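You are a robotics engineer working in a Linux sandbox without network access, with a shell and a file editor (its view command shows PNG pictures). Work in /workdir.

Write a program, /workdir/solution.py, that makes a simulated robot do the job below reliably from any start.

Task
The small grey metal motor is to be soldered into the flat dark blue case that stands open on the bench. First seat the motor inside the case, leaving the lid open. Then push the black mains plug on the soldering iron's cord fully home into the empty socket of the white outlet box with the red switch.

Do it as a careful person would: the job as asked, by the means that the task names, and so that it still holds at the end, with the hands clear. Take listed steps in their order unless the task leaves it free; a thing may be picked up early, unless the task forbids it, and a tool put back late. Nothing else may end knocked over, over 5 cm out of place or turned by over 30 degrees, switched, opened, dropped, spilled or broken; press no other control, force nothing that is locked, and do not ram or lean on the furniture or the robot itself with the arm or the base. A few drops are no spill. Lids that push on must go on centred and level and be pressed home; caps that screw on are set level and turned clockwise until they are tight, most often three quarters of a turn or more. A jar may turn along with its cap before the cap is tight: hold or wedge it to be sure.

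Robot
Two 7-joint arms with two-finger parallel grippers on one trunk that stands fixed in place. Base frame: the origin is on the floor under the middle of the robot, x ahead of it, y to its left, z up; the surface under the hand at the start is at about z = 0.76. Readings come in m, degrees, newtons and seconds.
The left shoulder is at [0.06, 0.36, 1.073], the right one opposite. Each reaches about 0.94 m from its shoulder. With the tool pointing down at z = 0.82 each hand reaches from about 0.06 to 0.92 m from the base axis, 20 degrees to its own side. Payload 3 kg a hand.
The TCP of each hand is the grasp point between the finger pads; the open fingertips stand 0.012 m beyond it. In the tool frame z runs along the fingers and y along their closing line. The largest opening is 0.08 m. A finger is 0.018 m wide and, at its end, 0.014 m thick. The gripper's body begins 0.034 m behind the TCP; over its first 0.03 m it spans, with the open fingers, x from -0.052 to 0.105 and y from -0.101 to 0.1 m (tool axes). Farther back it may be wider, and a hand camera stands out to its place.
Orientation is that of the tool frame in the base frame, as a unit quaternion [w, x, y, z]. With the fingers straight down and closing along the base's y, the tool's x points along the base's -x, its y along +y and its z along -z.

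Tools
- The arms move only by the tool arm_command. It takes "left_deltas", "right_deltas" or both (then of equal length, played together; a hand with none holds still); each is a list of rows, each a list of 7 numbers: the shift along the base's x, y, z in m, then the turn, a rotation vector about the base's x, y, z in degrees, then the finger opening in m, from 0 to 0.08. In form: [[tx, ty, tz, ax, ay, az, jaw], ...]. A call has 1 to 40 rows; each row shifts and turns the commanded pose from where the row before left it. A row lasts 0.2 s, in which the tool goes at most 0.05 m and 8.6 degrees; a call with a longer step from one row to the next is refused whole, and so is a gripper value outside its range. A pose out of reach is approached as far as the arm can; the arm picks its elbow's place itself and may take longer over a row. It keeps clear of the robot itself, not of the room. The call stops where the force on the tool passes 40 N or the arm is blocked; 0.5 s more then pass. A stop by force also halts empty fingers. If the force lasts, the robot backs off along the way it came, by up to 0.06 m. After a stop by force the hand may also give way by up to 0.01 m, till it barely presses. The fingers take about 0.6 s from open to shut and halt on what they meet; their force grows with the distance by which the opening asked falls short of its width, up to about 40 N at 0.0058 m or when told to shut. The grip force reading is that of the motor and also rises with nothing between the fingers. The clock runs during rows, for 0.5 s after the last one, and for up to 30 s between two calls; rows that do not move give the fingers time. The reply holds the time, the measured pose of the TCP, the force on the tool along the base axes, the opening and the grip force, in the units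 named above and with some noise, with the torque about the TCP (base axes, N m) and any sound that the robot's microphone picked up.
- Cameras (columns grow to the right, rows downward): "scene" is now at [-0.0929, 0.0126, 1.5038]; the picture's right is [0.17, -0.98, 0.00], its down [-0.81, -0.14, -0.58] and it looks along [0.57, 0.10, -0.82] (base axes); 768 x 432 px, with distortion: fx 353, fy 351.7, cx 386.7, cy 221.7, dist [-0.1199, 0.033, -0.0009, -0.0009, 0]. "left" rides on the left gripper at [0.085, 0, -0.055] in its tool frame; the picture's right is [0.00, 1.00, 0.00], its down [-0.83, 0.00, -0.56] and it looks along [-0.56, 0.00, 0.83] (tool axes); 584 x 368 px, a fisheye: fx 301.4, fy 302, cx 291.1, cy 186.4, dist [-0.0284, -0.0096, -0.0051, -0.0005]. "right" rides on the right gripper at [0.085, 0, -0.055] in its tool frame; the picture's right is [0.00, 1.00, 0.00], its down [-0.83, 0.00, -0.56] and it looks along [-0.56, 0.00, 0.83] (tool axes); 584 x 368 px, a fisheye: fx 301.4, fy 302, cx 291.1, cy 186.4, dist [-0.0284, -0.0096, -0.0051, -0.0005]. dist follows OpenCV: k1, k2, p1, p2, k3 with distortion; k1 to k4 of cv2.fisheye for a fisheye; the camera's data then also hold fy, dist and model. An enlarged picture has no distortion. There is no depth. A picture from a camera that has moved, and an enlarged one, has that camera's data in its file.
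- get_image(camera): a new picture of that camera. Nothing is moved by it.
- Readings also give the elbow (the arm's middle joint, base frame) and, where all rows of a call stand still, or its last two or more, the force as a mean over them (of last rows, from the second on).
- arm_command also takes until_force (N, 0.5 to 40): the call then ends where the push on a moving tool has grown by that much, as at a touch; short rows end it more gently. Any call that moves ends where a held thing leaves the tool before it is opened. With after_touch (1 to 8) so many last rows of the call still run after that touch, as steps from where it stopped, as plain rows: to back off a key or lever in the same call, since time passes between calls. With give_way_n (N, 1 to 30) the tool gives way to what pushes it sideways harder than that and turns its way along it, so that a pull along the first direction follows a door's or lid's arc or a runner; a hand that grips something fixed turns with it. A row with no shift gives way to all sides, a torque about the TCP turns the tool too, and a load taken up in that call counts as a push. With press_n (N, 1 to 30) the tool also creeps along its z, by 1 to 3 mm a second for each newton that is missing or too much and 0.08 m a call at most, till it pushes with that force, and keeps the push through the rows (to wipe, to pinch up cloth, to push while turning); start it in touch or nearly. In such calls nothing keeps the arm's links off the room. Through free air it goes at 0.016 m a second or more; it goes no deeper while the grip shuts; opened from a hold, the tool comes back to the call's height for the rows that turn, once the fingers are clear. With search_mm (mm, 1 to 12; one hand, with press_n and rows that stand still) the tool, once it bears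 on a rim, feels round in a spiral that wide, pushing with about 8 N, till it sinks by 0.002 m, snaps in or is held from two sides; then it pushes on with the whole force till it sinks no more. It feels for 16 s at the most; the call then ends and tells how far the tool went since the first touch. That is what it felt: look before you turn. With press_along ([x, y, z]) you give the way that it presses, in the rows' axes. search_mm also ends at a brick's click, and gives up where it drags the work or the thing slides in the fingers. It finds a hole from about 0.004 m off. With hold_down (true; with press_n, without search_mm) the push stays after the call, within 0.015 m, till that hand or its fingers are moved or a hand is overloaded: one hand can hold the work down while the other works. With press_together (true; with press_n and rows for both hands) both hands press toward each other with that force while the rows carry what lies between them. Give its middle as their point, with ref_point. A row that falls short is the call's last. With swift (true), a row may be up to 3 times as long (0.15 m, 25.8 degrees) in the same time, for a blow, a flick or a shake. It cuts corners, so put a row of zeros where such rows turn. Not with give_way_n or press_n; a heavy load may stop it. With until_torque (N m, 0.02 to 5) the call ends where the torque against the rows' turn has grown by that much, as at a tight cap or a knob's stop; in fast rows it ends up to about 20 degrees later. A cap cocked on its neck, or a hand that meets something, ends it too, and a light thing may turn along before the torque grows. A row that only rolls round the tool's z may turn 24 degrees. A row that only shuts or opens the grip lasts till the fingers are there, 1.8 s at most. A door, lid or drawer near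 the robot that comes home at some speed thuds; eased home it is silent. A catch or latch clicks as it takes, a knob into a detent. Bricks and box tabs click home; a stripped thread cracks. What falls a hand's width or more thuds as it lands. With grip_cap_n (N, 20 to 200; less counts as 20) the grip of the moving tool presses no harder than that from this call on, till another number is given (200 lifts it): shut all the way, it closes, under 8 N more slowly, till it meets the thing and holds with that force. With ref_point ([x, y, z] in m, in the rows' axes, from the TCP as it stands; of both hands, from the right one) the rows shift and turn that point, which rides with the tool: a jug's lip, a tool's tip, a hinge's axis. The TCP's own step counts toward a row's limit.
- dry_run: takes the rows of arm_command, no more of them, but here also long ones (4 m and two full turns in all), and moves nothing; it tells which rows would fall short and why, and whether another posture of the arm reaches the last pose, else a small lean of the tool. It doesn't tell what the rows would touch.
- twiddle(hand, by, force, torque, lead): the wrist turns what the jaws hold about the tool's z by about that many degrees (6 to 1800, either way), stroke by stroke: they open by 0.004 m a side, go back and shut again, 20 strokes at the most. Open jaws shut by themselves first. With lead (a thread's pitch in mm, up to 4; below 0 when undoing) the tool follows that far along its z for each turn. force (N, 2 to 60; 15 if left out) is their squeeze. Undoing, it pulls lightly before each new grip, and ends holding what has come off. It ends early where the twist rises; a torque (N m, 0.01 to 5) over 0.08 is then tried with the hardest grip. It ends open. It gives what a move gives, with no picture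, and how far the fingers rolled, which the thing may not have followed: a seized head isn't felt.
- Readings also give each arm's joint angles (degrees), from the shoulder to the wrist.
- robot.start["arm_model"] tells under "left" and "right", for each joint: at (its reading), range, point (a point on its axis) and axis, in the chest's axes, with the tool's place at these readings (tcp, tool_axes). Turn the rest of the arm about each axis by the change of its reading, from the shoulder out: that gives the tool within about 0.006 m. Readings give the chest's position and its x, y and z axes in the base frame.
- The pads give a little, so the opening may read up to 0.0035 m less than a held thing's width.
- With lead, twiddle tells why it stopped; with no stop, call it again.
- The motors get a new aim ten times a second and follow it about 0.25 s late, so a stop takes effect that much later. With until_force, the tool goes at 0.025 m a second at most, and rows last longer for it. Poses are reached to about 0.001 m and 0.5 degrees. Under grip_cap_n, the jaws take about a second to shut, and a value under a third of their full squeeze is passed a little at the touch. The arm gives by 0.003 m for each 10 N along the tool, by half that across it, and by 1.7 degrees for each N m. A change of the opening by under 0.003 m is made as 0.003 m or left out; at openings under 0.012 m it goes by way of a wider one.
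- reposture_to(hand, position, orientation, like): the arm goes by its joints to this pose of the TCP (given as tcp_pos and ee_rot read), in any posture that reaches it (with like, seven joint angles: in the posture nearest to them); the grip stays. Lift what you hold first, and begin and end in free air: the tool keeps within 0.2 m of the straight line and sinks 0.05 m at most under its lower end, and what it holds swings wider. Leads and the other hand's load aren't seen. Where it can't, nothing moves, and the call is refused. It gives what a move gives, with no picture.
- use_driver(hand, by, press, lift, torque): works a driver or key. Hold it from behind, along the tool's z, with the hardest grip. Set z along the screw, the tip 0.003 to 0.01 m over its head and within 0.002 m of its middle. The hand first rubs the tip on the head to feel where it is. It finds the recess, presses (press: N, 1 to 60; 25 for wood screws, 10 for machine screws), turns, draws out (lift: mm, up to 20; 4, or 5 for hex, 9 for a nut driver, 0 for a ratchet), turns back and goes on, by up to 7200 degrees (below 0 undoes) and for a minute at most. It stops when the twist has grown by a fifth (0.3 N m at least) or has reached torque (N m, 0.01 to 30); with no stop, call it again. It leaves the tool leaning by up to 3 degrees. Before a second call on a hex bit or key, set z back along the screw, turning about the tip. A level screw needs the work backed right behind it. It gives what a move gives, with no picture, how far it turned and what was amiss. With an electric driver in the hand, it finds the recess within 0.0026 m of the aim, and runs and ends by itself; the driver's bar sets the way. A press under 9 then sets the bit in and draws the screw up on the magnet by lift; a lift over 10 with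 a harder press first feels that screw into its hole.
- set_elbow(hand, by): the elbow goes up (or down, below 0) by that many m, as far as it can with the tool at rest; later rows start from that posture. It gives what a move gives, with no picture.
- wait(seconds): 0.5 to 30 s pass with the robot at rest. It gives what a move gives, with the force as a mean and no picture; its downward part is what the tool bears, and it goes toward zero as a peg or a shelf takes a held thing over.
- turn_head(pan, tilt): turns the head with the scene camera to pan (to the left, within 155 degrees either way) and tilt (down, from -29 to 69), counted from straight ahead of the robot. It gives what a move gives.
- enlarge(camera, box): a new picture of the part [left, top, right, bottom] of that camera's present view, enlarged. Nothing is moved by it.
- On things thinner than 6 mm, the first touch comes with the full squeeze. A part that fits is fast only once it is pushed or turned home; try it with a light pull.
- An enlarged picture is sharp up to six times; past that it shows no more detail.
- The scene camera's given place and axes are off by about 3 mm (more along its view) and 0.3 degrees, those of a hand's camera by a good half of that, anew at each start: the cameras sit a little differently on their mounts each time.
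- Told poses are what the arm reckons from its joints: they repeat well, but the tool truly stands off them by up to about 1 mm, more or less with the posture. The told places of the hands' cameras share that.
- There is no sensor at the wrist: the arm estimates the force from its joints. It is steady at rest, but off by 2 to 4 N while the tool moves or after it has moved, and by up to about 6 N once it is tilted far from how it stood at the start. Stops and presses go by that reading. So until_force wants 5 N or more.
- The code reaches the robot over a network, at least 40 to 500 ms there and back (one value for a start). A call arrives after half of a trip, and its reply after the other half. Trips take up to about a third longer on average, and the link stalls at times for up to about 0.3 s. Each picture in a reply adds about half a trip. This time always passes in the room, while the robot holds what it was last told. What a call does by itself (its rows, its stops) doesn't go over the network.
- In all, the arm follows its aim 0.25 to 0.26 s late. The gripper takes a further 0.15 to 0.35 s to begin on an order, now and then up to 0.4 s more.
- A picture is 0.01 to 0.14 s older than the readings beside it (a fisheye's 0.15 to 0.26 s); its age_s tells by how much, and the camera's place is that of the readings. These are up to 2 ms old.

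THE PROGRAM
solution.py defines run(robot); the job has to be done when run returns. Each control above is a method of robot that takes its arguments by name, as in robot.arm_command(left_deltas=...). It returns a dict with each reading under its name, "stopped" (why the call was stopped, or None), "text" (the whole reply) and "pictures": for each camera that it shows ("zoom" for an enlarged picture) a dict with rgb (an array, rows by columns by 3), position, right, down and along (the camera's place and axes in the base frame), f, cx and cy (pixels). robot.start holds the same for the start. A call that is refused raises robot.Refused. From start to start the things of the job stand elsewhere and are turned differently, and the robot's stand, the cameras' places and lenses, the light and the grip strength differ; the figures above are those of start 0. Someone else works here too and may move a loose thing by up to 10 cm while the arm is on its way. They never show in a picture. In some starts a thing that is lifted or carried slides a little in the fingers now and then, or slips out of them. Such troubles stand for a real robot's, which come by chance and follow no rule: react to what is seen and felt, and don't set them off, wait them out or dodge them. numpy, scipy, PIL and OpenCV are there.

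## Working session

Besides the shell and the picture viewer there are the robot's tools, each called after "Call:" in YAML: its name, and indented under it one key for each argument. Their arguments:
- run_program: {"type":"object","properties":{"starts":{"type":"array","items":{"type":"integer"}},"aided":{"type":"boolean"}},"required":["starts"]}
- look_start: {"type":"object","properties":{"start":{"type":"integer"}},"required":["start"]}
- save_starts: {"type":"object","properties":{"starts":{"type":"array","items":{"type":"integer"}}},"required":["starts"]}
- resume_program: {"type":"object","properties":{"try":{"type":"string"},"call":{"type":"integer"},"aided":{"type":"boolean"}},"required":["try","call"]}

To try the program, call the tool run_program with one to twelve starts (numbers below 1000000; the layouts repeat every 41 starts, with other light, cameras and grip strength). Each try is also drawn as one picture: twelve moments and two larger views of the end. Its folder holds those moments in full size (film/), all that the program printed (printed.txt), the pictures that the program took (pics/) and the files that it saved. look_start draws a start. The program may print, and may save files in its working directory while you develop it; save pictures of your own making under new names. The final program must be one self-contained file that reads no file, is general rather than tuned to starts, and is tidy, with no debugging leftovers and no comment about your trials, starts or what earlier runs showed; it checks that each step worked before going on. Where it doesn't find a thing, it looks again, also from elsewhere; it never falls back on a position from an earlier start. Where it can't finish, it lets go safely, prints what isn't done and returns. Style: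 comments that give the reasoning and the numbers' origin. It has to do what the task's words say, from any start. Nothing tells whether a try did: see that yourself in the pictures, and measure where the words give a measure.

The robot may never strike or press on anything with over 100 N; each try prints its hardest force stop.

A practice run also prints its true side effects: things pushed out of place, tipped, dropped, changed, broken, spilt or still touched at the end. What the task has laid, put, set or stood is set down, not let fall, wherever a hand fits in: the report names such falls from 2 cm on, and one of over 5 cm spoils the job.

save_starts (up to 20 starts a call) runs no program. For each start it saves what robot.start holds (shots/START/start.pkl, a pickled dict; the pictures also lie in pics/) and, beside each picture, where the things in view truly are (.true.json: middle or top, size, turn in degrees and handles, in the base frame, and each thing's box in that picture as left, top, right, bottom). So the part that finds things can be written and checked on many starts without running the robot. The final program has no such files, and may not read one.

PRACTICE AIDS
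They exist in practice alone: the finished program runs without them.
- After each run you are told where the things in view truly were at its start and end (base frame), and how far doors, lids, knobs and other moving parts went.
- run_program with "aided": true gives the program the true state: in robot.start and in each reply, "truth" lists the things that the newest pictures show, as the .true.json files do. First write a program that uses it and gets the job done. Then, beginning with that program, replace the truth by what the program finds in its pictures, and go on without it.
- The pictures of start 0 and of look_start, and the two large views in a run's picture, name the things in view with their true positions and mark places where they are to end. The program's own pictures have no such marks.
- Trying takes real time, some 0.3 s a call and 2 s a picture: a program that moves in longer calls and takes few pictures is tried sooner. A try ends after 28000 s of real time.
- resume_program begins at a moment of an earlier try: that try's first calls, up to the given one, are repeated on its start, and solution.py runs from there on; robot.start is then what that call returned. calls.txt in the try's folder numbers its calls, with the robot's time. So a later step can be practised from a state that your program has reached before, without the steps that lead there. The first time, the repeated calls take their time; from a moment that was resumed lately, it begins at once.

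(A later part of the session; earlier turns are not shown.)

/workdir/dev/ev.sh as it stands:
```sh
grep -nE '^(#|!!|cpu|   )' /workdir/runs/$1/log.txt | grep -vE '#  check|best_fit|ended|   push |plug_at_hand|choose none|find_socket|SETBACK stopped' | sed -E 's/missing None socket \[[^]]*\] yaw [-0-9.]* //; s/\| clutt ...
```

Call:
run_program:
  starts: [69,41,42,43,45,46,47,48]
  aided: true

```text
start 69: the program ran to its end; ended at 191 s after 142 calls; force stops 0; side effects: none; picture: runs/026_start69/film.png
truly, at the start (base frame, m): small motor middle [0.363, 0.173, 0.77], turned 79.0 degrees; flat bit case middle [0.542, -0.175, 0.768], turned -160.0 degrees; soldering iron plug middle [0.619, 0.047, 0.781], turned -164.0 degrees; socket middle [0.885, -0.06, 0.79], turned -90.0 degrees; bit case lid middle [0.583, -0.16, 0.816], turned to 95.0 degrees (shut 0.0, open 95.0); soldering iron cord middle [0.583, 0.201, 0.764]; large screwdriver middle [0.71, 0.235, 0.771], turned -15.0 degrees; blue bottle cap middle [0.75, -0.395, 0.871], turned -90.0 degrees; steel parts dish middle [0.67, -0.28, 0.77], turned -90.0 degrees; nipper handle middle [0.715, 0.24, 0.778], turned to 29.8 degrees (shut 0.0, open 30.0); small screwdriver middle [0.733, 0.192, 0.767], turned -18.0 degrees; white solvent dish middle [0.59, -0.39, 0.777], turned -90.0 degrees; wire nippers middle [0.708, 0.287, 0.767], turned 5.0 degrees; alcohol bottle middle [0.75, -0.395, 0.818], turned -90.0 degrees; spliced stiff wire middle [0.772, -0.294, 0.763], turned -82.0 degrees; red test probe middle [0.77, 0.268, 0.77], turned -137.0 degrees
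truly, at the end (base frame, m): small motor middle [0.541, -0.175, 0.775], turned 21.0 degrees; flat bit case middle [0.542, -0.175, 0.768], turned -160.0 degrees; soldering iron plug middle [0.885, -0.06, 0.804], turned -90.0 degrees; socket middle [0.885, -0.06, 0.79], turned -90.0 degrees; bit case lid middle [0.583, -0.16, 0.816], turned to 95.0 degrees (shut 0.0, open 95.0); blue bottle cap middle [0.75, -0.395, 0.871], turned -90.0 degrees; soldering iron cord middle [0.64, 0.185, 0.766]; steel parts dish middle [0.67, -0.28, 0.77], turned -90.0 degrees; large screwdriver middle [0.71, 0.235, 0.771], turned -15.0 degrees; white solvent dish middle [0.59, -0.39, 0.777], turned -90.0 degrees; nipper handle middle [0.715, 0.24, 0.778], turned to 29.8 degrees (shut 0.0, open 30.0); alcohol bottle middle [0.75, -0.395, 0.818], turned -90.0 degrees; small screwdriver middle [0.733, 0.192, 0.767], turned -18.0 degrees; wire nippers middle [0.708, 0.287, 0.767], turned 5.0 degrees; spliced stiff wire middle [0.772, -0.294, 0.763], turned -82.0 degrees; red test probe middle [0.77, 0.268, 0.77], turned -137.0 degrees
truly, parts that move: bit case lid turns from 0 (shut) to 95 (open) degrees: 95 at the start, 95 to 95 on the way, 95 at the end; nipper handle turns from 0 (shut) to 30 (open) degrees: 29.8 at the start, 29.8 to 29.8 on the way, 29.8 at the end; iron temperature wheel turns from -125 (shut) to 125 (open) degrees: 25 at the start, 25 to 25 on the way, 25 at the end; bench outlet switch turns from -12 (shut) to 12 (open) degrees: -12 at the start, -12 to -12 on the way, -12 at the end; tweezer leaf turns from 0 (shut) to 3 (open) degrees: 3.2 at the start, 3.2 to 3.2 on the way, 3.2 at the end; stand solder reel turns from -720 (shut) to 720 (open) degrees: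 0 at the start, 0 to 0 on the way, 0 at the end; parts box lid turns from 0 (shut) to 110 (open) degrees: 91 at the start, 91 to 91 on the way, 91 at the end
Setback: the motor isn't where it was
pushed 0.804 True; Done.

start 41: the program ran to its end; ended at 348 s after 230 calls; force stops 0; side effects: none; picture: runs/026_start41/film.png
truly, at the start (base frame, m): small motor middle [0.346, -0.038, 0.77], turned 52.0 degrees; flat bit case middle [0.641, 0.039, 0.768], turned -93.0 degrees; soldering iron plug middle [0.57, 0.124, 0.781], turned 40.0 degrees; socket middle [0.885, 0.04, 0.79], turned -90.0 degrees; white solvent dish middle [0.59, -0.29, 0.777], turned -90.0 degrees; steel parts dish middle [0.67, -0.18, 0.77], turned -90.0 degrees; blue bottle cap middle [0.75, -0.295, 0.871], turned -90.0 degrees; soldering iron cord middle [0.589, 0.292, 0.765]; bit case lid middle [0.643, 0.083, 0.816], turned to 95.0 degrees (shut 0.0, open 95.0); large screwdriver middle [0.71, 0.335, 0.771], turned -15.0 degrees; alcohol bottle middle [0.75, -0.295, 0.818], turned -90.0 degrees; spliced stiff wire middle [0.772, -0.194, 0.763], turned -82.0 degrees; nipper handle middle [0.715, 0.34, 0.778], turned to 29.8 degrees (shut 0.0, open 30.0); small screwdriver middle [0.733, 0.292, 0.767], turned -18.0 degrees; wire nippers middle [0.708, 0.387, 0.767], turned 5.0 degrees; test lamp middle [0.84, -0.145, 0.784], turned -85.0 degrees
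truly, at the end (base frame, m): small motor middle [0.639, 0.04, 0.775], turned 87.0 degrees; flat bit case middle [0.641, 0.039, 0.768], turned -93.0 degrees; soldering iron plug middle [0.885, 0.04, 0.804], turned -90.0 degrees; socket middle [0.885, 0.04, 0.79], turned -90.0 degrees; blue bottle cap middle [0.75, -0.295, 0.871], turned -90.0 degrees; soldering iron cord middle [0.64, 0.272, 0.772]; steel parts dish middle [0.67, -0.18, 0.77], turned -90.0 degrees; bit case lid middle [0.643, 0.083, 0.816], turned to 95.0 degrees (shut 0.0, open 95.0); large screwdriver middle [0.71, 0.335, 0.771], turned -15.0 degrees; white solvent dish middle [0.59, -0.29, 0.777], turned -90.0 degrees; nipper handle middle [0.715, 0.34, 0.778], turned to 29.8 degrees (shut 0.0, open 30.0); alcohol bottle middle [0.75, -0.295, 0.818], turned -90.0 degrees; small screwdriver middle [0.733, 0.292, 0.767], turned -18.0 degrees; spliced stiff wire middle [0.772, -0.194, 0.763], turned -82.0 degrees; wire nippers middle [0.708, 0.387, 0.767], turned 5.0 degrees; red test probe middle [0.77, 0.368, 0.77], turned -137.0 degrees
truly, parts that move: bit case lid turns from 0 (shut) to 95 (open) degrees: 95 at the start, 95 to 95 on the way, 95 at the end; nipper handle turns from 0 (shut) to 30 (open) degrees: 29.8 at the start, 29.8 to 29.8 on the way, 29.8 at the end; iron temperature wheel turns from -125 (shut) to 125 (open) degrees: 25 at the start, 25 to 25 on the way, 25 at the end; tweezer leaf turns from 0 (shut) to 3 (open) degrees: 3.2 at the start, 3.2 to 3.2 on the way, 3.2 at the end; bench outlet switch turns from -12 (shut) to 12 (open) degrees: -12 at the start, -12 to -12 on the way, -12 at the end; stand solder reel turns from -720 (shut) to 720 (open) degrees: 0 at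 the start, 0 to 0 on the way, 0 at the end; cells drawer slides from 0 (shut) to 105 (open) mm: 0 at the start, 0 to 0 on the way, 0 at the end; salvage drawer slides from 0 (shut) to 105 (open) mm: 0 at the start, 0 to 0 on the way, 0 at the end
Setback: stopped in row 8 (right hand): the held thing left the tool; the commanded pose is now the measured one
Setback: the motor isn't where it was
pushed 0.804 True; Done.

start 42: the program ran to its end; ended at 237 s after 194 calls; force stops 0; side effects: none; picture: runs/026_start42/film.png
truly, at the start (base frame, m): small motor middle [0.337, 0.071, 0.77], turned 11.0 degrees; flat bit case middle [0.607, 0.088, 0.768], turned -162.0 degrees; soldering iron plug middle [0.696, 0.156, 0.781], turned -80.0 degrees; socket middle [0.885, 0.04, 0.79], turned -90.0 degrees; steel parts dish middle [0.67, -0.18, 0.77], turned -90.0 degrees; white solvent dish middle [0.59, -0.29, 0.777], turned -90.0 degrees; blue bottle cap middle [0.75, -0.295, 0.871], turned -90.0 degrees; bit case lid middle [0.649, 0.102, 0.816], turned to 95.0 degrees (shut 0.0, open 95.0); large screwdriver middle [0.71, 0.335, 0.771], turned -15.0 degrees; soldering iron cord middle [0.593, 0.296, 0.764]; alcohol bottle middle [0.75, -0.295, 0.818], turned -90.0 degrees; spliced stiff wire middle [0.772, -0.194, 0.763], turned -82.0 degrees; nipper handle middle [0.715, 0.34, 0.778], turned to 29.8 degrees (shut 0.0, open 30.0); wire nippers middle [0.708, 0.387, 0.767], turned 5.0 degrees; small screwdriver middle [0.733, 0.292, 0.767], turned -18.0 degrees; test lamp middle [0.84, -0.145, 0.784], turned -85.0 degrees
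truly, at the end (base frame, m): small motor middle [0.607, 0.094, 0.774], turned 20.0 degrees; flat bit case middle [0.607, 0.088, 0.768], turned -162.0 degrees; soldering iron plug middle [0.885, 0.04, 0.804], turned -90.0 degrees; socket middle [0.885, 0.04, 0.79], turned -90.0 degrees; blue bottle cap middle [0.75, -0.295, 0.871], turned -90.0 degrees; bit case lid middle [0.649, 0.102, 0.816], turned to 95.0 degrees (shut 0.0, open 95.0); soldering iron cord middle [0.658, 0.271, 0.767]; steel parts dish middle [0.67, -0.18, 0.77], turned -90.0 degrees; large screwdriver middle [0.71, 0.335, 0.771], turned -15.0 degrees; white solvent dish middle [0.59, -0.29, 0.777], turned -90.0 degrees; nipper handle middle [0.716, 0.34, 0.778], turned to 29.8 degrees (shut 0.0, open 30.0); alcohol bottle middle [0.75, -0.295, 0.818], turned -90.0 degrees; small screwdriver middle [0.733, 0.292, 0.767], turned -18.0 degrees; spliced stiff wire middle [0.772, -0.194, 0.763], turned -82.0 degrees; wire nippers middle [0.708, 0.387, 0.767], turned 5.0 degrees; red test probe middle [0.77, 0.368, 0.77], turned -138.0 degrees
truly, parts that move: bit case lid turns from 0 (shut) to 95 (open) degrees: 95 at the start, 95 to 95 on the way, 95 at the end; nipper handle turns from 0 (shut) to 30 (open) degrees: 29.8 at the start, 29.8 to 29.8 on the way, 29.8 at the end; tweezer leaf turns from 0 (shut) to 3 (open) degrees: 3.2 at the start, 3.2 to 3.2 on the way, 3.2 at the end; iron temperature wheel turns from -125 (shut) to 125 (open) degrees: 25 at the start, 25 to 25 on the way, 25 at the end; bench outlet switch turns from -12 (shut) to 12 (open) degrees: -12 at the start, -12 to -12 on the way, -12 at the end; stand solder reel turns from -720 (shut) to 720 (open) degrees: 0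 at the start, 0 to 0 on the way, 0 at the end; salvage drawer slides from 0 (shut) to 105 (open) mm: 0 at the start, 0 to 0 on the way, 0 at the end; cells drawer slides from 0 (shut) to 105 (open) mm: 0 at the start, 0 to 0 on the way, 0 at the end
Setback: stopped in row 4 (left hand): the held thing left the tool; the commanded pose is now the measured one
pushed 0.804 True; Done.

start 43: the program ran to its end; ended at 156 s after 112 calls; force stops 0; side effects: none; picture: runs/026_start43/film.png
truly, at the start (base frame, m): small motor middle [0.378, 0.122, 0.77], turned -92.0 degrees; flat bit case middle [0.601, -0.035, 0.768], turned -5.0 degrees; soldering iron plug middle [0.752, 0.159, 0.781], turned 14.0 degrees; socket middle [0.885, 0.04, 0.79], turned -90.0 degrees; bit case lid middle [0.557, -0.031, 0.816], turned to 95.0 degrees (shut 0.0, open 95.0); soldering iron cord middle [0.612, 0.29, 0.765]; large screwdriver middle [0.71, 0.335, 0.771], turned -15.0 degrees; blue bottle cap middle [0.75, -0.295, 0.871], turned -90.0 degrees; steel parts dish middle [0.67, -0.18, 0.77], turned -90.0 degrees; nipper handle middle [0.715, 0.34, 0.778], turned to 29.8 degrees (shut 0.0, open 30.0); white solvent dish middle [0.59, -0.29, 0.777], turned -90.0 degrees; small screwdriver middle [0.733, 0.292, 0.767], turned -18.0 degrees; wire nippers middle [0.708, 0.387, 0.767], turned 5.0 degrees; alcohol bottle middle [0.75, -0.295, 0.818], turned -90.0 degrees; red test probe middle [0.77, 0.368, 0.77], turned -137.0 degrees; spliced stiff wire middle [0.772, -0.194, 0.763], turned -82.0 degrees
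truly, at the end (base frame, m): small motor middle [0.597, -0.037, 0.775], turned 175.0 degrees; flat bit case middle [0.601, -0.035, 0.768], turned -5.0 degrees; soldering iron plug middle [0.885, 0.04, 0.804], turned -90.0 degrees; socket middle [0.885, 0.04, 0.79], turned -90.0 degrees; blue bottle cap middle [0.75, -0.295, 0.871], turned -90.0 degrees; bit case lid middle [0.557, -0.031, 0.816], turned to 95.0 degrees (shut 0.0, open 95.0); soldering iron cord middle [0.62, 0.271, 0.769]; steel parts dish middle [0.67, -0.18, 0.77], turned -90.0 degrees; large screwdriver middle [0.71, 0.335, 0.771], turned -15.0 degrees; white solvent dish middle [0.59, -0.29, 0.777], turned -90.0 degrees; nipper handle middle [0.715, 0.34, 0.778], turned to 29.8 degrees (shut 0.0, open 30.0); alcohol bottle middle [0.75, -0.295, 0.818], turned -90.0 degrees; small screwdriver middle [0.733, 0.292, 0.767], turned -18.0 degrees; spliced stiff wire middle [0.772, -0.194, 0.763], turned -82.0 degrees; wire nippers middle [0.708, 0.387, 0.767], turned 5.0 degrees; red test probe middle [0.77, 0.368, 0.77], turned -137.0 degrees
truly, parts that move: bit case lid turns from 0 (shut) to 95 (open) degrees: 95 at the start, 95 to 95 on the way, 95 at the end; nipper handle turns from 0 (shut) to 30 (open) degrees: 29.8 at the start, 29.8 to 29.8 on the way, 29.8 at the end; tweezer leaf turns from 0 (shut) to 3 (open) degrees: 3.2 at the start, 3.2 to 3.2 on the way, 3.2 at the end; iron temperature wheel turns from -125 (shut) to 125 (open) degrees: 25 at the start, 25 to 25 on the way, 25 at the end; bench outlet switch turns from -12 (shut) to 12 (open) degrees: -12 at the start, -12 to -12 on the way, -12 at the end; salvage drawer slides from 0 (shut) to 105 (open) mm: 0 at the start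, 0 to 0 on the way, 0 at the end; cells drawer slides from 0 (shut) to 105 (open) mm: 0 at the start, 0 to 0 on the way, 0 at the end; resistors drawer slides from 0 (shut) to 105 (open) mm: 0 at the start, 0 to 0 on the way, 0 at the end
pushed 0.804 True; Done.

start 45: the program ran to its end; ended at 254 s after 153 calls; force stops 0; side effects: none; picture: runs/026_start45/film.png
truly, at the start (base frame, m): small motor middle [0.727, 0.226, 0.77], turned 87.0 degrees; flat bit case middle [0.669, -0.038, 0.768], turned -46.0 degrees; soldering iron plug middle [0.714, 0.081, 0.781], turned -106.0 degrees; socket middle [0.885, 0.04, 0.79], turned -90.0 degrees; soldering iron cord middle [0.599, 0.287, 0.764]; large screwdriver middle [0.71, 0.335, 0.771], turned -15.0 degrees; bit case lid middle [0.639, -0.007, 0.816], turned to 95.0 degrees (shut 0.0, open 95.0); nipper handle middle [0.715, 0.34, 0.778], turned to 29.8 degrees (shut 0.0, open 30.0); small screwdriver middle [0.733, 0.292, 0.767], turned -18.0 degrees; wire nippers middle [0.708, 0.387, 0.767], turned 5.0 degrees; white solvent dish middle [0.59, -0.29, 0.777], turned -90.0 degrees; steel parts dish middle [0.67, -0.18, 0.77], turned -90.0 degrees; blue bottle cap middle [0.75, -0.295, 0.871], turned -90.0 degrees; red test probe middle [0.77, 0.368, 0.77], turned -137.0 degrees; black test probe middle [0.759, 0.439, 0.766], turned 10.0 degrees; old toothbrush middle [0.793, 0.354, 0.767], turned -37.0 degrees
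truly, at the end (base frame, m): small motor middle [0.681, -0.046, 0.775], turned -44.0 degrees; flat bit case middle [0.669, -0.038, 0.768], turned -46.0 degrees; soldering iron plug middle [0.885, 0.04, 0.804], turned -90.0 degrees; socket middle [0.885, 0.04, 0.79], turned -90.0 degrees; blue bottle cap middle [0.75, -0.295, 0.871], turned -90.0 degrees; bit case lid middle [0.639, -0.007, 0.816], turned to 95.0 degrees (shut 0.0, open 95.0); soldering iron cord middle [0.654, 0.275, 0.767]; steel parts dish middle [0.67, -0.18, 0.77], turned -90.0 degrees; large screwdriver middle [0.71, 0.335, 0.771], turned -15.0 degrees; white solvent dish middle [0.59, -0.29, 0.777], turned -90.0 degrees; nipper handle middle [0.716, 0.34, 0.778], turned to 29.8 degrees (shut 0.0, open 30.0); alcohol bottle middle [0.75, -0.295, 0.818], turned -90.0 degrees; small screwdriver middle [0.733, 0.292, 0.767], turned -18.0 degrees; wire nippers middle [0.708, 0.387, 0.767], turned 5.0 degrees; spliced stiff wire middle [0.772, -0.194, 0.763], turned -82.0 degrees; red test probe middle [0.77, 0.368, 0.77], turned -138.0 degrees
truly, parts that move: bit case lid turns from 0 (shut) to 95 (open) degrees: 95 at the start, 95 to 95 on the way, 95 at the end; nipper handle turns from 0 (shut) to 30 (open) degrees: 29.8 at the start, 29.8 to 29.8 on the way, 29.8 at the end; tweezer leaf turns from 0 (shut) to 3 (open) degrees: 3.2 at the start, 3.2 to 3.2 on the way, 3.2 at the end; iron temperature wheel turns from -125 (shut) to 125 (open) degrees: 25 at the start, 25 to 25 on the way, 25 at the end; bench outlet switch turns from -12 (shut) to 12 (open) degrees: -12 at the start, -12 to -12 on the way, -12 at the end; stand solder reel turns from -720 (shut) to 720 (open) degrees: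 0 at the start, 0 to 0 on the way, 0 at the end; salvage drawer slides from 0 (shut) to 105 (open) mm: 0 at the start, 0 to 0 on the way, 0 at the end; cells drawer slides from 0 (shut) to 105 (open) mm: 0 at the start, 0 to 0 on the way, 0 at the end
pushed 0.804 True; Done.

start 46: the program ran to its end; ended at 175 s after 111 calls; force stops 0; side effects: none; picture: runs/026_start46/film.png
truly, at the start (base frame, m): small motor middle [0.563, 0.2, 0.771], turned -81.0 degrees; flat bit case middle [0.598, 0.115, 0.768], turned 99.0 degrees; soldering iron plug middle [0.705, -0.01, 0.781], turned 1.0 degrees; socket middle [0.885, 0.04, 0.79], turned -90.0 degrees; blue bottle cap middle [0.75, -0.295, 0.871], turned -90.0 degrees; steel parts dish middle [0.67, -0.18, 0.77], turned -90.0 degrees; white solvent dish middle [0.59, -0.29, 0.777], turned -90.0 degrees; alcohol bottle middle [0.75, -0.295, 0.818], turned -90.0 degrees; spliced stiff wire middle [0.772, -0.194, 0.763], turned -82.0 degrees; bit case lid middle [0.605, 0.071, 0.816], turned to 95.0 degrees (shut 0.0, open 95.0); soldering iron cord middle [0.596, 0.257, 0.765]; large screwdriver middle [0.71, 0.335, 0.771], turned -15.0 degrees; test lamp middle [0.84, -0.145, 0.784], turned -85.0 degrees; nipper handle middle [0.715, 0.34, 0.778], turned to 29.8 degrees (shut 0.0, open 30.0); wire nippers middle [0.708, 0.387, 0.767], turned 5.0 degrees; small screwdriver middle [0.733, 0.292, 0.767], turned -18.0 degrees
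truly, at the end (base frame, m): small motor middle [0.6, 0.125, 0.775], turned 98.0 degrees; flat bit case middle [0.598, 0.115, 0.768], turned 99.0 degrees; soldering iron plug middle [0.885, 0.04, 0.804], turned -90.0 degrees; socket middle [0.885, 0.04, 0.79], turned -90.0 degrees; blue bottle cap middle [0.75, -0.295, 0.871], turned -90.0 degrees; soldering iron cord middle [0.636, 0.262, 0.768]; steel parts dish middle [0.67, -0.18, 0.77], turned -90.0 degrees; bit case lid middle [0.605, 0.071, 0.816], turned to 95.0 degrees (shut 0.0, open 95.0); large screwdriver middle [0.71, 0.335, 0.771], turned -15.0 degrees; white solvent dish middle [0.59, -0.29, 0.777], turned -90.0 degrees; nipper handle middle [0.716, 0.34, 0.778], turned to 29.8 degrees (shut 0.0, open 30.0); alcohol bottle middle [0.75, -0.295, 0.818], turned -90.0 degrees; small screwdriver middle [0.733, 0.292, 0.767], turned -18.0 degrees; wire nippers middle [0.708, 0.387, 0.767], turned 5.0 degrees; spliced stiff wire middle [0.772, -0.194, 0.763], turned -82.0 degrees; red test probe middle [0.77, 0.368, 0.77], turned -138.0 degrees
truly, parts that move: bit case lid turns from 0 (shut) to 95 (open) degrees: 95 at the start, 95 to 95 on the way, 95 at the end; nipper handle turns from 0 (shut) to 30 (open) degrees: 29.8 at the start, 29.8 to 29.8 on the way, 29.8 at the end; tweezer leaf turns from 0 (shut) to 3 (open) degrees: 3.2 at the start, 3.2 to 3.2 on the way, 3.2 at the end; bench outlet switch turns from -12 (shut) to 12 (open) degrees: -12 at the start, -12 to -12 on the way, -12 at the end; stand solder reel turns from -720 (shut) to 720 (open) degrees: 0 at the start, 0 to 0 on the way, 0 at the end; parts box lid turns from 0 (shut) to 110 (open) degrees: 91 at the start, 91 to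 91 on the way, 91 at the end
pushed 0.804 True; Done.

start 47: the program ran to its end; ended at 185 s after 147 calls; force stops 0; side effects: none; picture: runs/026_start47/film.png
truly, at the start (base frame, m): small motor middle [0.418, 0.036, 0.77], turned -72.0 degrees; flat bit case middle [0.67, -0.024, 0.768], turned 55.0 degrees; soldering iron plug middle [0.748, -0.127, 0.781], turned -121.0 degrees; socket middle [0.885, -0.01, 0.79], turned -90.0 degrees; soldering iron cord middle [0.605, 0.21, 0.765]; large screwdriver middle [0.71, 0.285, 0.771], turned -15.0 degrees; bit case lid middle [0.645, -0.06, 0.816], turned to 95.0 degrees (shut 0.0, open 95.0); blue bottle cap middle [0.75, -0.345, 0.871], turned -90.0 degrees; white solvent dish middle [0.59, -0.34, 0.777], turned -90.0 degrees; steel parts dish middle [0.67, -0.23, 0.77], turned -90.0 degrees; nipper handle middle [0.715, 0.29, 0.778], turned to 29.8 degrees (shut 0.0, open 30.0); small screwdriver middle [0.733, 0.242, 0.767], turned -18.0 degrees; wire nippers middle [0.708, 0.337, 0.767], turned 5.0 degrees; alcohol bottle middle [0.75, -0.345, 0.818], turned -90.0 degrees; spliced stiff wire middle [0.772, -0.244, 0.763], turned -82.0 degrees; red test probe middle [0.77, 0.318, 0.77], turned -137.0 degrees
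truly, at the end (base frame, m): small motor middle [0.668, -0.025, 0.775], turned -125.0 degrees; flat bit case middle [0.67, -0.024, 0.768], turned 55.0 degrees; soldering iron plug middle [0.885, -0.01, 0.804], turned -90.0 degrees; socket middle [0.885, -0.01, 0.79], turned -90.0 degrees; blue bottle cap middle [0.75, -0.345, 0.871], turned -90.0 degrees; bit case lid middle [0.645, -0.06, 0.816], turned to 95.0 degrees (shut 0.0, open 95.0); soldering iron cord middle [0.622, 0.235, 0.767]; steel parts dish middle [0.67, -0.23, 0.77], turned -90.0 degrees; large screwdriver middle [0.71, 0.285, 0.771], turned -15.0 degrees; white solvent dish middle [0.59, -0.34, 0.777], turned -90.0 degrees; nipper handle middle [0.715, 0.29, 0.778], turned to 29.8 degrees (shut 0.0, open 30.0); alcohol bottle middle [0.75, -0.345, 0.818], turned -90.0 degrees; small screwdriver middle [0.733, 0.242, 0.767], turned -18.0 degrees; spliced stiff wire middle [0.772, -0.244, 0.763], turned -82.0 degrees; wire nippers middle [0.708, 0.337, 0.767], turned 5.0 degrees; red test probe middle [0.77, 0.318, 0.77], turned -137.0 degrees
truly, parts that move: bit case lid turns from 0 (shut) to 95 (open) degrees: 95 at the start, 95 to 95 on the way, 95 at the end; nipper handle turns from 0 (shut) to 30 (open) degrees: 29.8 at the start, 29.8 to 29.8 on the way, 29.8 at the end; iron temperature wheel turns from -125 (shut) to 125 (open) degrees: 25 at the start, 25 to 25 on the way, 25 at the end; bench outlet switch turns from -12 (shut) to 12 (open) degrees: -12 at the start, -12 to -12 on the way, -12 at the end; cells drawer slides from 0 (shut) to 105 (open) mm: 0 at the start, 0 to 0 on the way, 0 at the end; capacitors drawer slides from 0 (shut) to 105 (open) mm: 0 at the start,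 0 to 0 on the way, 0 at the end; salvage drawer slides from 0 (shut) to 105 (open) mm: 0 at the start, 0 to 0 on the way, 0 at the end; relays drawer slides from 0 (shut) to 105 (open) mm: 0 at the start, 0 to 0 on the way, 0 at the end
pushed 0.804 True; Done.

start 48: the program ran to its end; ended at 220 s after 179 calls; force stops 0; side effects: none; picture: runs/026_start48/film.png
truly, at the start (base frame, m): small motor middle [0.604, 0.238, 0.77], turned 55.0 degrees; flat bit case middle [0.545, 0.111, 0.768], turned 116.0 degrees; soldering iron plug middle [0.549, -0.003, 0.781], turned 171.0 degrees; socket middle [0.885, 0.04, 0.79], turned -90.0 degrees; large screwdriver middle [0.71, 0.335, 0.771], turned -15.0 degrees; soldering iron cord middle [0.575, 0.278, 0.765]; blue bottle cap middle [0.75, -0.295, 0.871], turned -90.0 degrees; wire nippers middle [0.708, 0.387, 0.767], turned 5.0 degrees; nipper handle middle [0.715, 0.34, 0.778], turned to 29.8 degrees (shut 0.0, open 30.0); white solvent dish middle [0.59, -0.29, 0.777], turned -90.0 degrees; steel parts dish middle [0.67, -0.18, 0.77], turned -90.0 degrees; small screwdriver middle [0.733, 0.292, 0.767], turned -18.0 degrees; black meter lead middle [0.673, 0.531, 0.763]; iron temperature wheel middle [0.624, 0.596, 0.778], turned to 25.0 degrees (shut -125.0, open 125.0); alcohol bottle middle [0.75, -0.295, 0.818], turned -90.0 degrees; tweezer leaf middle [0.702, 0.529, 0.769], turned to 3.2 degrees (shut 0.0, open 3.0)
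truly, at the end (base frame, m): small motor middle [0.541, 0.118, 0.775], turned 27.0 degrees; flat bit case middle [0.545, 0.111, 0.768], turned 116.0 degrees; soldering iron plug middle [0.885, 0.04, 0.804], turned -90.0 degrees; socket middle [0.885, 0.04, 0.79], turned -90.0 degrees; blue bottle cap middle [0.75, -0.295, 0.871], turned -90.0 degrees; soldering iron cord middle [0.622, 0.288, 0.768]; steel parts dish middle [0.67, -0.18, 0.77], turned -90.0 degrees; large screwdriver middle [0.71, 0.335, 0.771], turned -15.0 degrees; bit case lid middle [0.564, 0.071, 0.816], turned to 95.0 degrees (shut 0.0, open 95.0); white solvent dish middle [0.59, -0.29, 0.777], turned -90.0 degrees; nipper handle middle [0.716, 0.34, 0.778], turned to 29.8 degrees (shut 0.0, open 30.0); alcohol bottle middle [0.75, -0.295, 0.818], turned -90.0 degrees; small screwdriver middle [0.733, 0.292, 0.767], turned -18.0 degrees; spliced stiff wire middle [0.772, -0.194, 0.763], turned -82.0 degrees; wire nippers middle [0.708, 0.387, 0.767], turned 5.0 degrees; red test probe middle [0.77, 0.368, 0.77], turned -138.0 degrees
truly, parts that move: nipper handle turns from 0 (shut) to 30 (open) degrees: 29.8 at the start, 29.8 to 29.8 on the way, 29.8 at the end; iron temperature wheel turns from -125 (shut) to 125 (open) degrees: 25 at the start, 25 to 25 on the way, 25 at the end; tweezer leaf turns from 0 (shut) to 3 (open) degrees: 3.2 at the start, 3.2 to 3.2 on the way, 3.2 at the end; bit case lid turns from 0 (shut) to 95 (open) degrees: 95 at the start, 95 to 95 on the way, 95 at the end; bench outlet switch turns from -12 (shut) to 12 (open) degrees: -12 at the start, -12 to -12 on the way, -12 at the end; stand solder reel turns from -720 (shut) to 720 (open) degrees: 0 at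 the start, 0 to 0 on the way, 0 at the end; cells drawer slides from 0 (shut) to 105 (open) mm: 0 at the start, 0 to 0 on the way, 0 at the end; salvage drawer slides from 0 (shut) to 105 (open) mm: 0 at the start, 0 to 0 on the way, 0 at the end
pushed 0.804 True; Done.
```

```bash
cd /workdir && for r in 026_start69 026_start41; do grep -B3 "SETBACK the motor isn't" runs/$r/log.txt | grep -v seat_motor | cut -c1-200; done; python3 dev/stats.py 025 026 | cut -c1-220; bash dev/ev.sh 025_start21 | grep -v "^[0-9]*:# survey" | cut -c1-110
```

```text
33 44.9 l [0.3627 0.1649 0.8648] [ 2.582e+02 -1.980e+01 -1.000e-01] [-0.6  0.   1.2] 0.04 M ([0.363, 0.173, 0.77], 79.0, 0) P ([0.619, 0.047, 0.781], -164.0, 3) C ([0.542, -0.175, 0.768], -160.0) 95.0
34 46.4 l [0.3613 0.1642 0.8047] [ 2.582e+02 -1.980e+01 -1.000e-01] [0.3 1.4 0.4] 0.04 M ([0.392, 0.245, 0.771], 65.0, 42) P ([0.619, 0.047, 0.781], -164.0, 3) C ([0.542, -0.175, 0.768], -160.0) 95.0 
#  check motor match 0.00 seen 0.086 shift 0.2 known-err [-28.3, -72.7, -0.3] yaw 13.2 tilt -1/42
# confirm ['left', 'motor'] SETBACK the motor isn't where it was
73 123.3 r [ 0.4121 -0.0537  0.8641] [-104.8  -20.     0. ] [-0.7  0.1  0.4] 0.04 M ([0.415, -0.046, 0.771], 75.0, 116) P ([0.57, 0.124, 0.781], 40.0, 0) C ([0.641, 0.039, 0.768], -93.0) 95.0 
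74 125.0 r [ 0.4123 -0.0537  0.8041] [-104.9  -20.     0. ] [-0.1 -0.8  0.1] 0.04 M ([0.412, -0.124, 0.771], 150.0, 38) P ([0.57, 0.124, 0.781], 40.0, 0) C ([0.641, 0.039, 0.768], -93.0) 95.0 
#  check motor match 0.01 seen 0.088 shift 1.0 known-err [2.2, 78.1, -1.3] yaw -75.0 tilt 0/38
# confirm ['right', 'motor'] SETBACK the motor isn't where it was
case true            n 61 match [0.7  0.73 0.74 0.8  0.85] 2nd [1.5  1.82 1.89] [(0.7, 'start69', (0.539, -0.176, 200.018)), (0.7, 'start69', (0.54, -0.175, 199.986)), (0.71, 'start42', (0.607, 0.087, 198.349))]
check case still     n 41 match [0.38 0.57 0.71 0.94 0.97] 2nd [1.5 2.7 8.7] [(0.38, 'start48'), (0.4, 'start42'), (0.48, 'start21')]
check motor MOVED    n 17 match [0.   0.27 0.54 0.78 0.81] 2nd [0.2 3.4 6.4] [(0.78, 'start69'), (0.79, 'start69'), (0.81, 'start69')]
check motor still    n 35 match [0.63 0.73 0.99 1.   1.  ] 2nd [0.6 2.1 7.1] [(0.63, 'start21'), (0.64, 'start21'), (0.68, 'start21')]
check plug still     n 34 match [0.62 0.76 0.92 0.98 0.99] 2nd [0.4  2.25 4.1 ] [(0.62, 'start48'), (0.63, 'start41'), (0.72, 'start42')]
motor FALSE          n 82 match [0.   0.32 0.52 0.59 0.78] 2nd [0.15 0.2  0.31] [(0.72, 'start69', (0.845, 0.207, 0.771)), (0.77, 'start69', (0.844, 0.2, 0.77)), (0.78, 'start69', (0.845, 0.2, 0.77))]
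motor in case        n 28 match [0.45 0.55 0.74 0.88 0.91] 2nd [0.12 0.21 0.31] [(0.45, 'start45', (0.681, -0.039, 0.778)), (0.5, 'start45', (0.681, -0.039, 0.778)), (0.53, 'start45', (0.681, -0.04, 0.775))]
motor true           n 39 match [0.68 0.85 0.96 0.98 0.98] 2nd [0.11 0.3  0.41] [(0.68, 'start21', (0.692, 0.098, 0.769)), (0.85, 'start21', (0.7, 0.085, 0.769)), (0.85, 'start21', (0.705, 0.09, 0.769))]
plug FALSE           n  4 match [0.32 0.35 0.44 0.53 0.55] 2nd [0.24 0.32 0.52] [(0.41, 'start15', (0.831, 0.201, 0.79)), (0.48, 'start15', (0.856, 0.511, 0.791)), (0.55, 'start15', (0.693, 0.483, 0.781))]
plug true            n 79 match [0.45 0.76 0.81 0.95 0.97] 2nd [0.27 0.49 0.73] [(0.45, 'start21', (0.626, 0.105, 0.773)), (0.66, 'start56', (0.7, 0.068, 0.791)), (0.67, 'start56', (0.7, 0.068, 0.791))]
13:# choose left 3.63 0.04 [205.  30.] [34. 30.] aside None 0.4s
17:# choose left 3.55 0.04 [205.  30.] [34. 30.] aside None 0.3s
25:!! 38 ['stopped in row 4 (left hand): the held thing left the tool
39:# choose left 2.67 0.04 [ 29. -20.] [214. -20.] aside None 0.7s
43:# choose left 2.48 0.04 [ 30. -20.] [214. -20.] aside None 0.7s
51:!! 70 ['stopped in row 6 (left hand): the held thing left the tool
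70:# seat_motor [] SETBACK found no way to take the motor
80:# choose right 4.18 0.05 [-104.   15.] [-104.   15.] aside 15 0.4s
84:# choose right 4.13 0.05 [-104.   15.] [-104.   15.] aside 15 0.1s
92:!! 123 ['stopped in row 5 (right hand): the held thing left the tool
108:# choose left 1.66 0.04 [113. -20.] [214. -20.] aside None 0.5s
113:# choose left 1.66 0.04 [106. -20.] [214. -20.] aside None 0.3s
140:# choose left 3.25 0.05 [171. -10.] [171. -10.] aside 55 0.3s
144:# choose left 3.13 0.05 [171. -10.] [171. -10.] aside 55 0.2s
152:# choose left -3.49 0.0 False [171.  55.] aside None 0.1s
169:# choose left 0.47 0.05 [ 70. -18.] [-0. 32.] aside None 0.5s
173:# choose left 0.35 0.05 [ 70. -18.] [-0. 32.] aside None 0.4s
186:# held_plug tips [-10.5, -0.6, 32.2] pitch 32.6
192:   enter 0.0 0.00
205:   pushed 1.0
216:cpu 60
```

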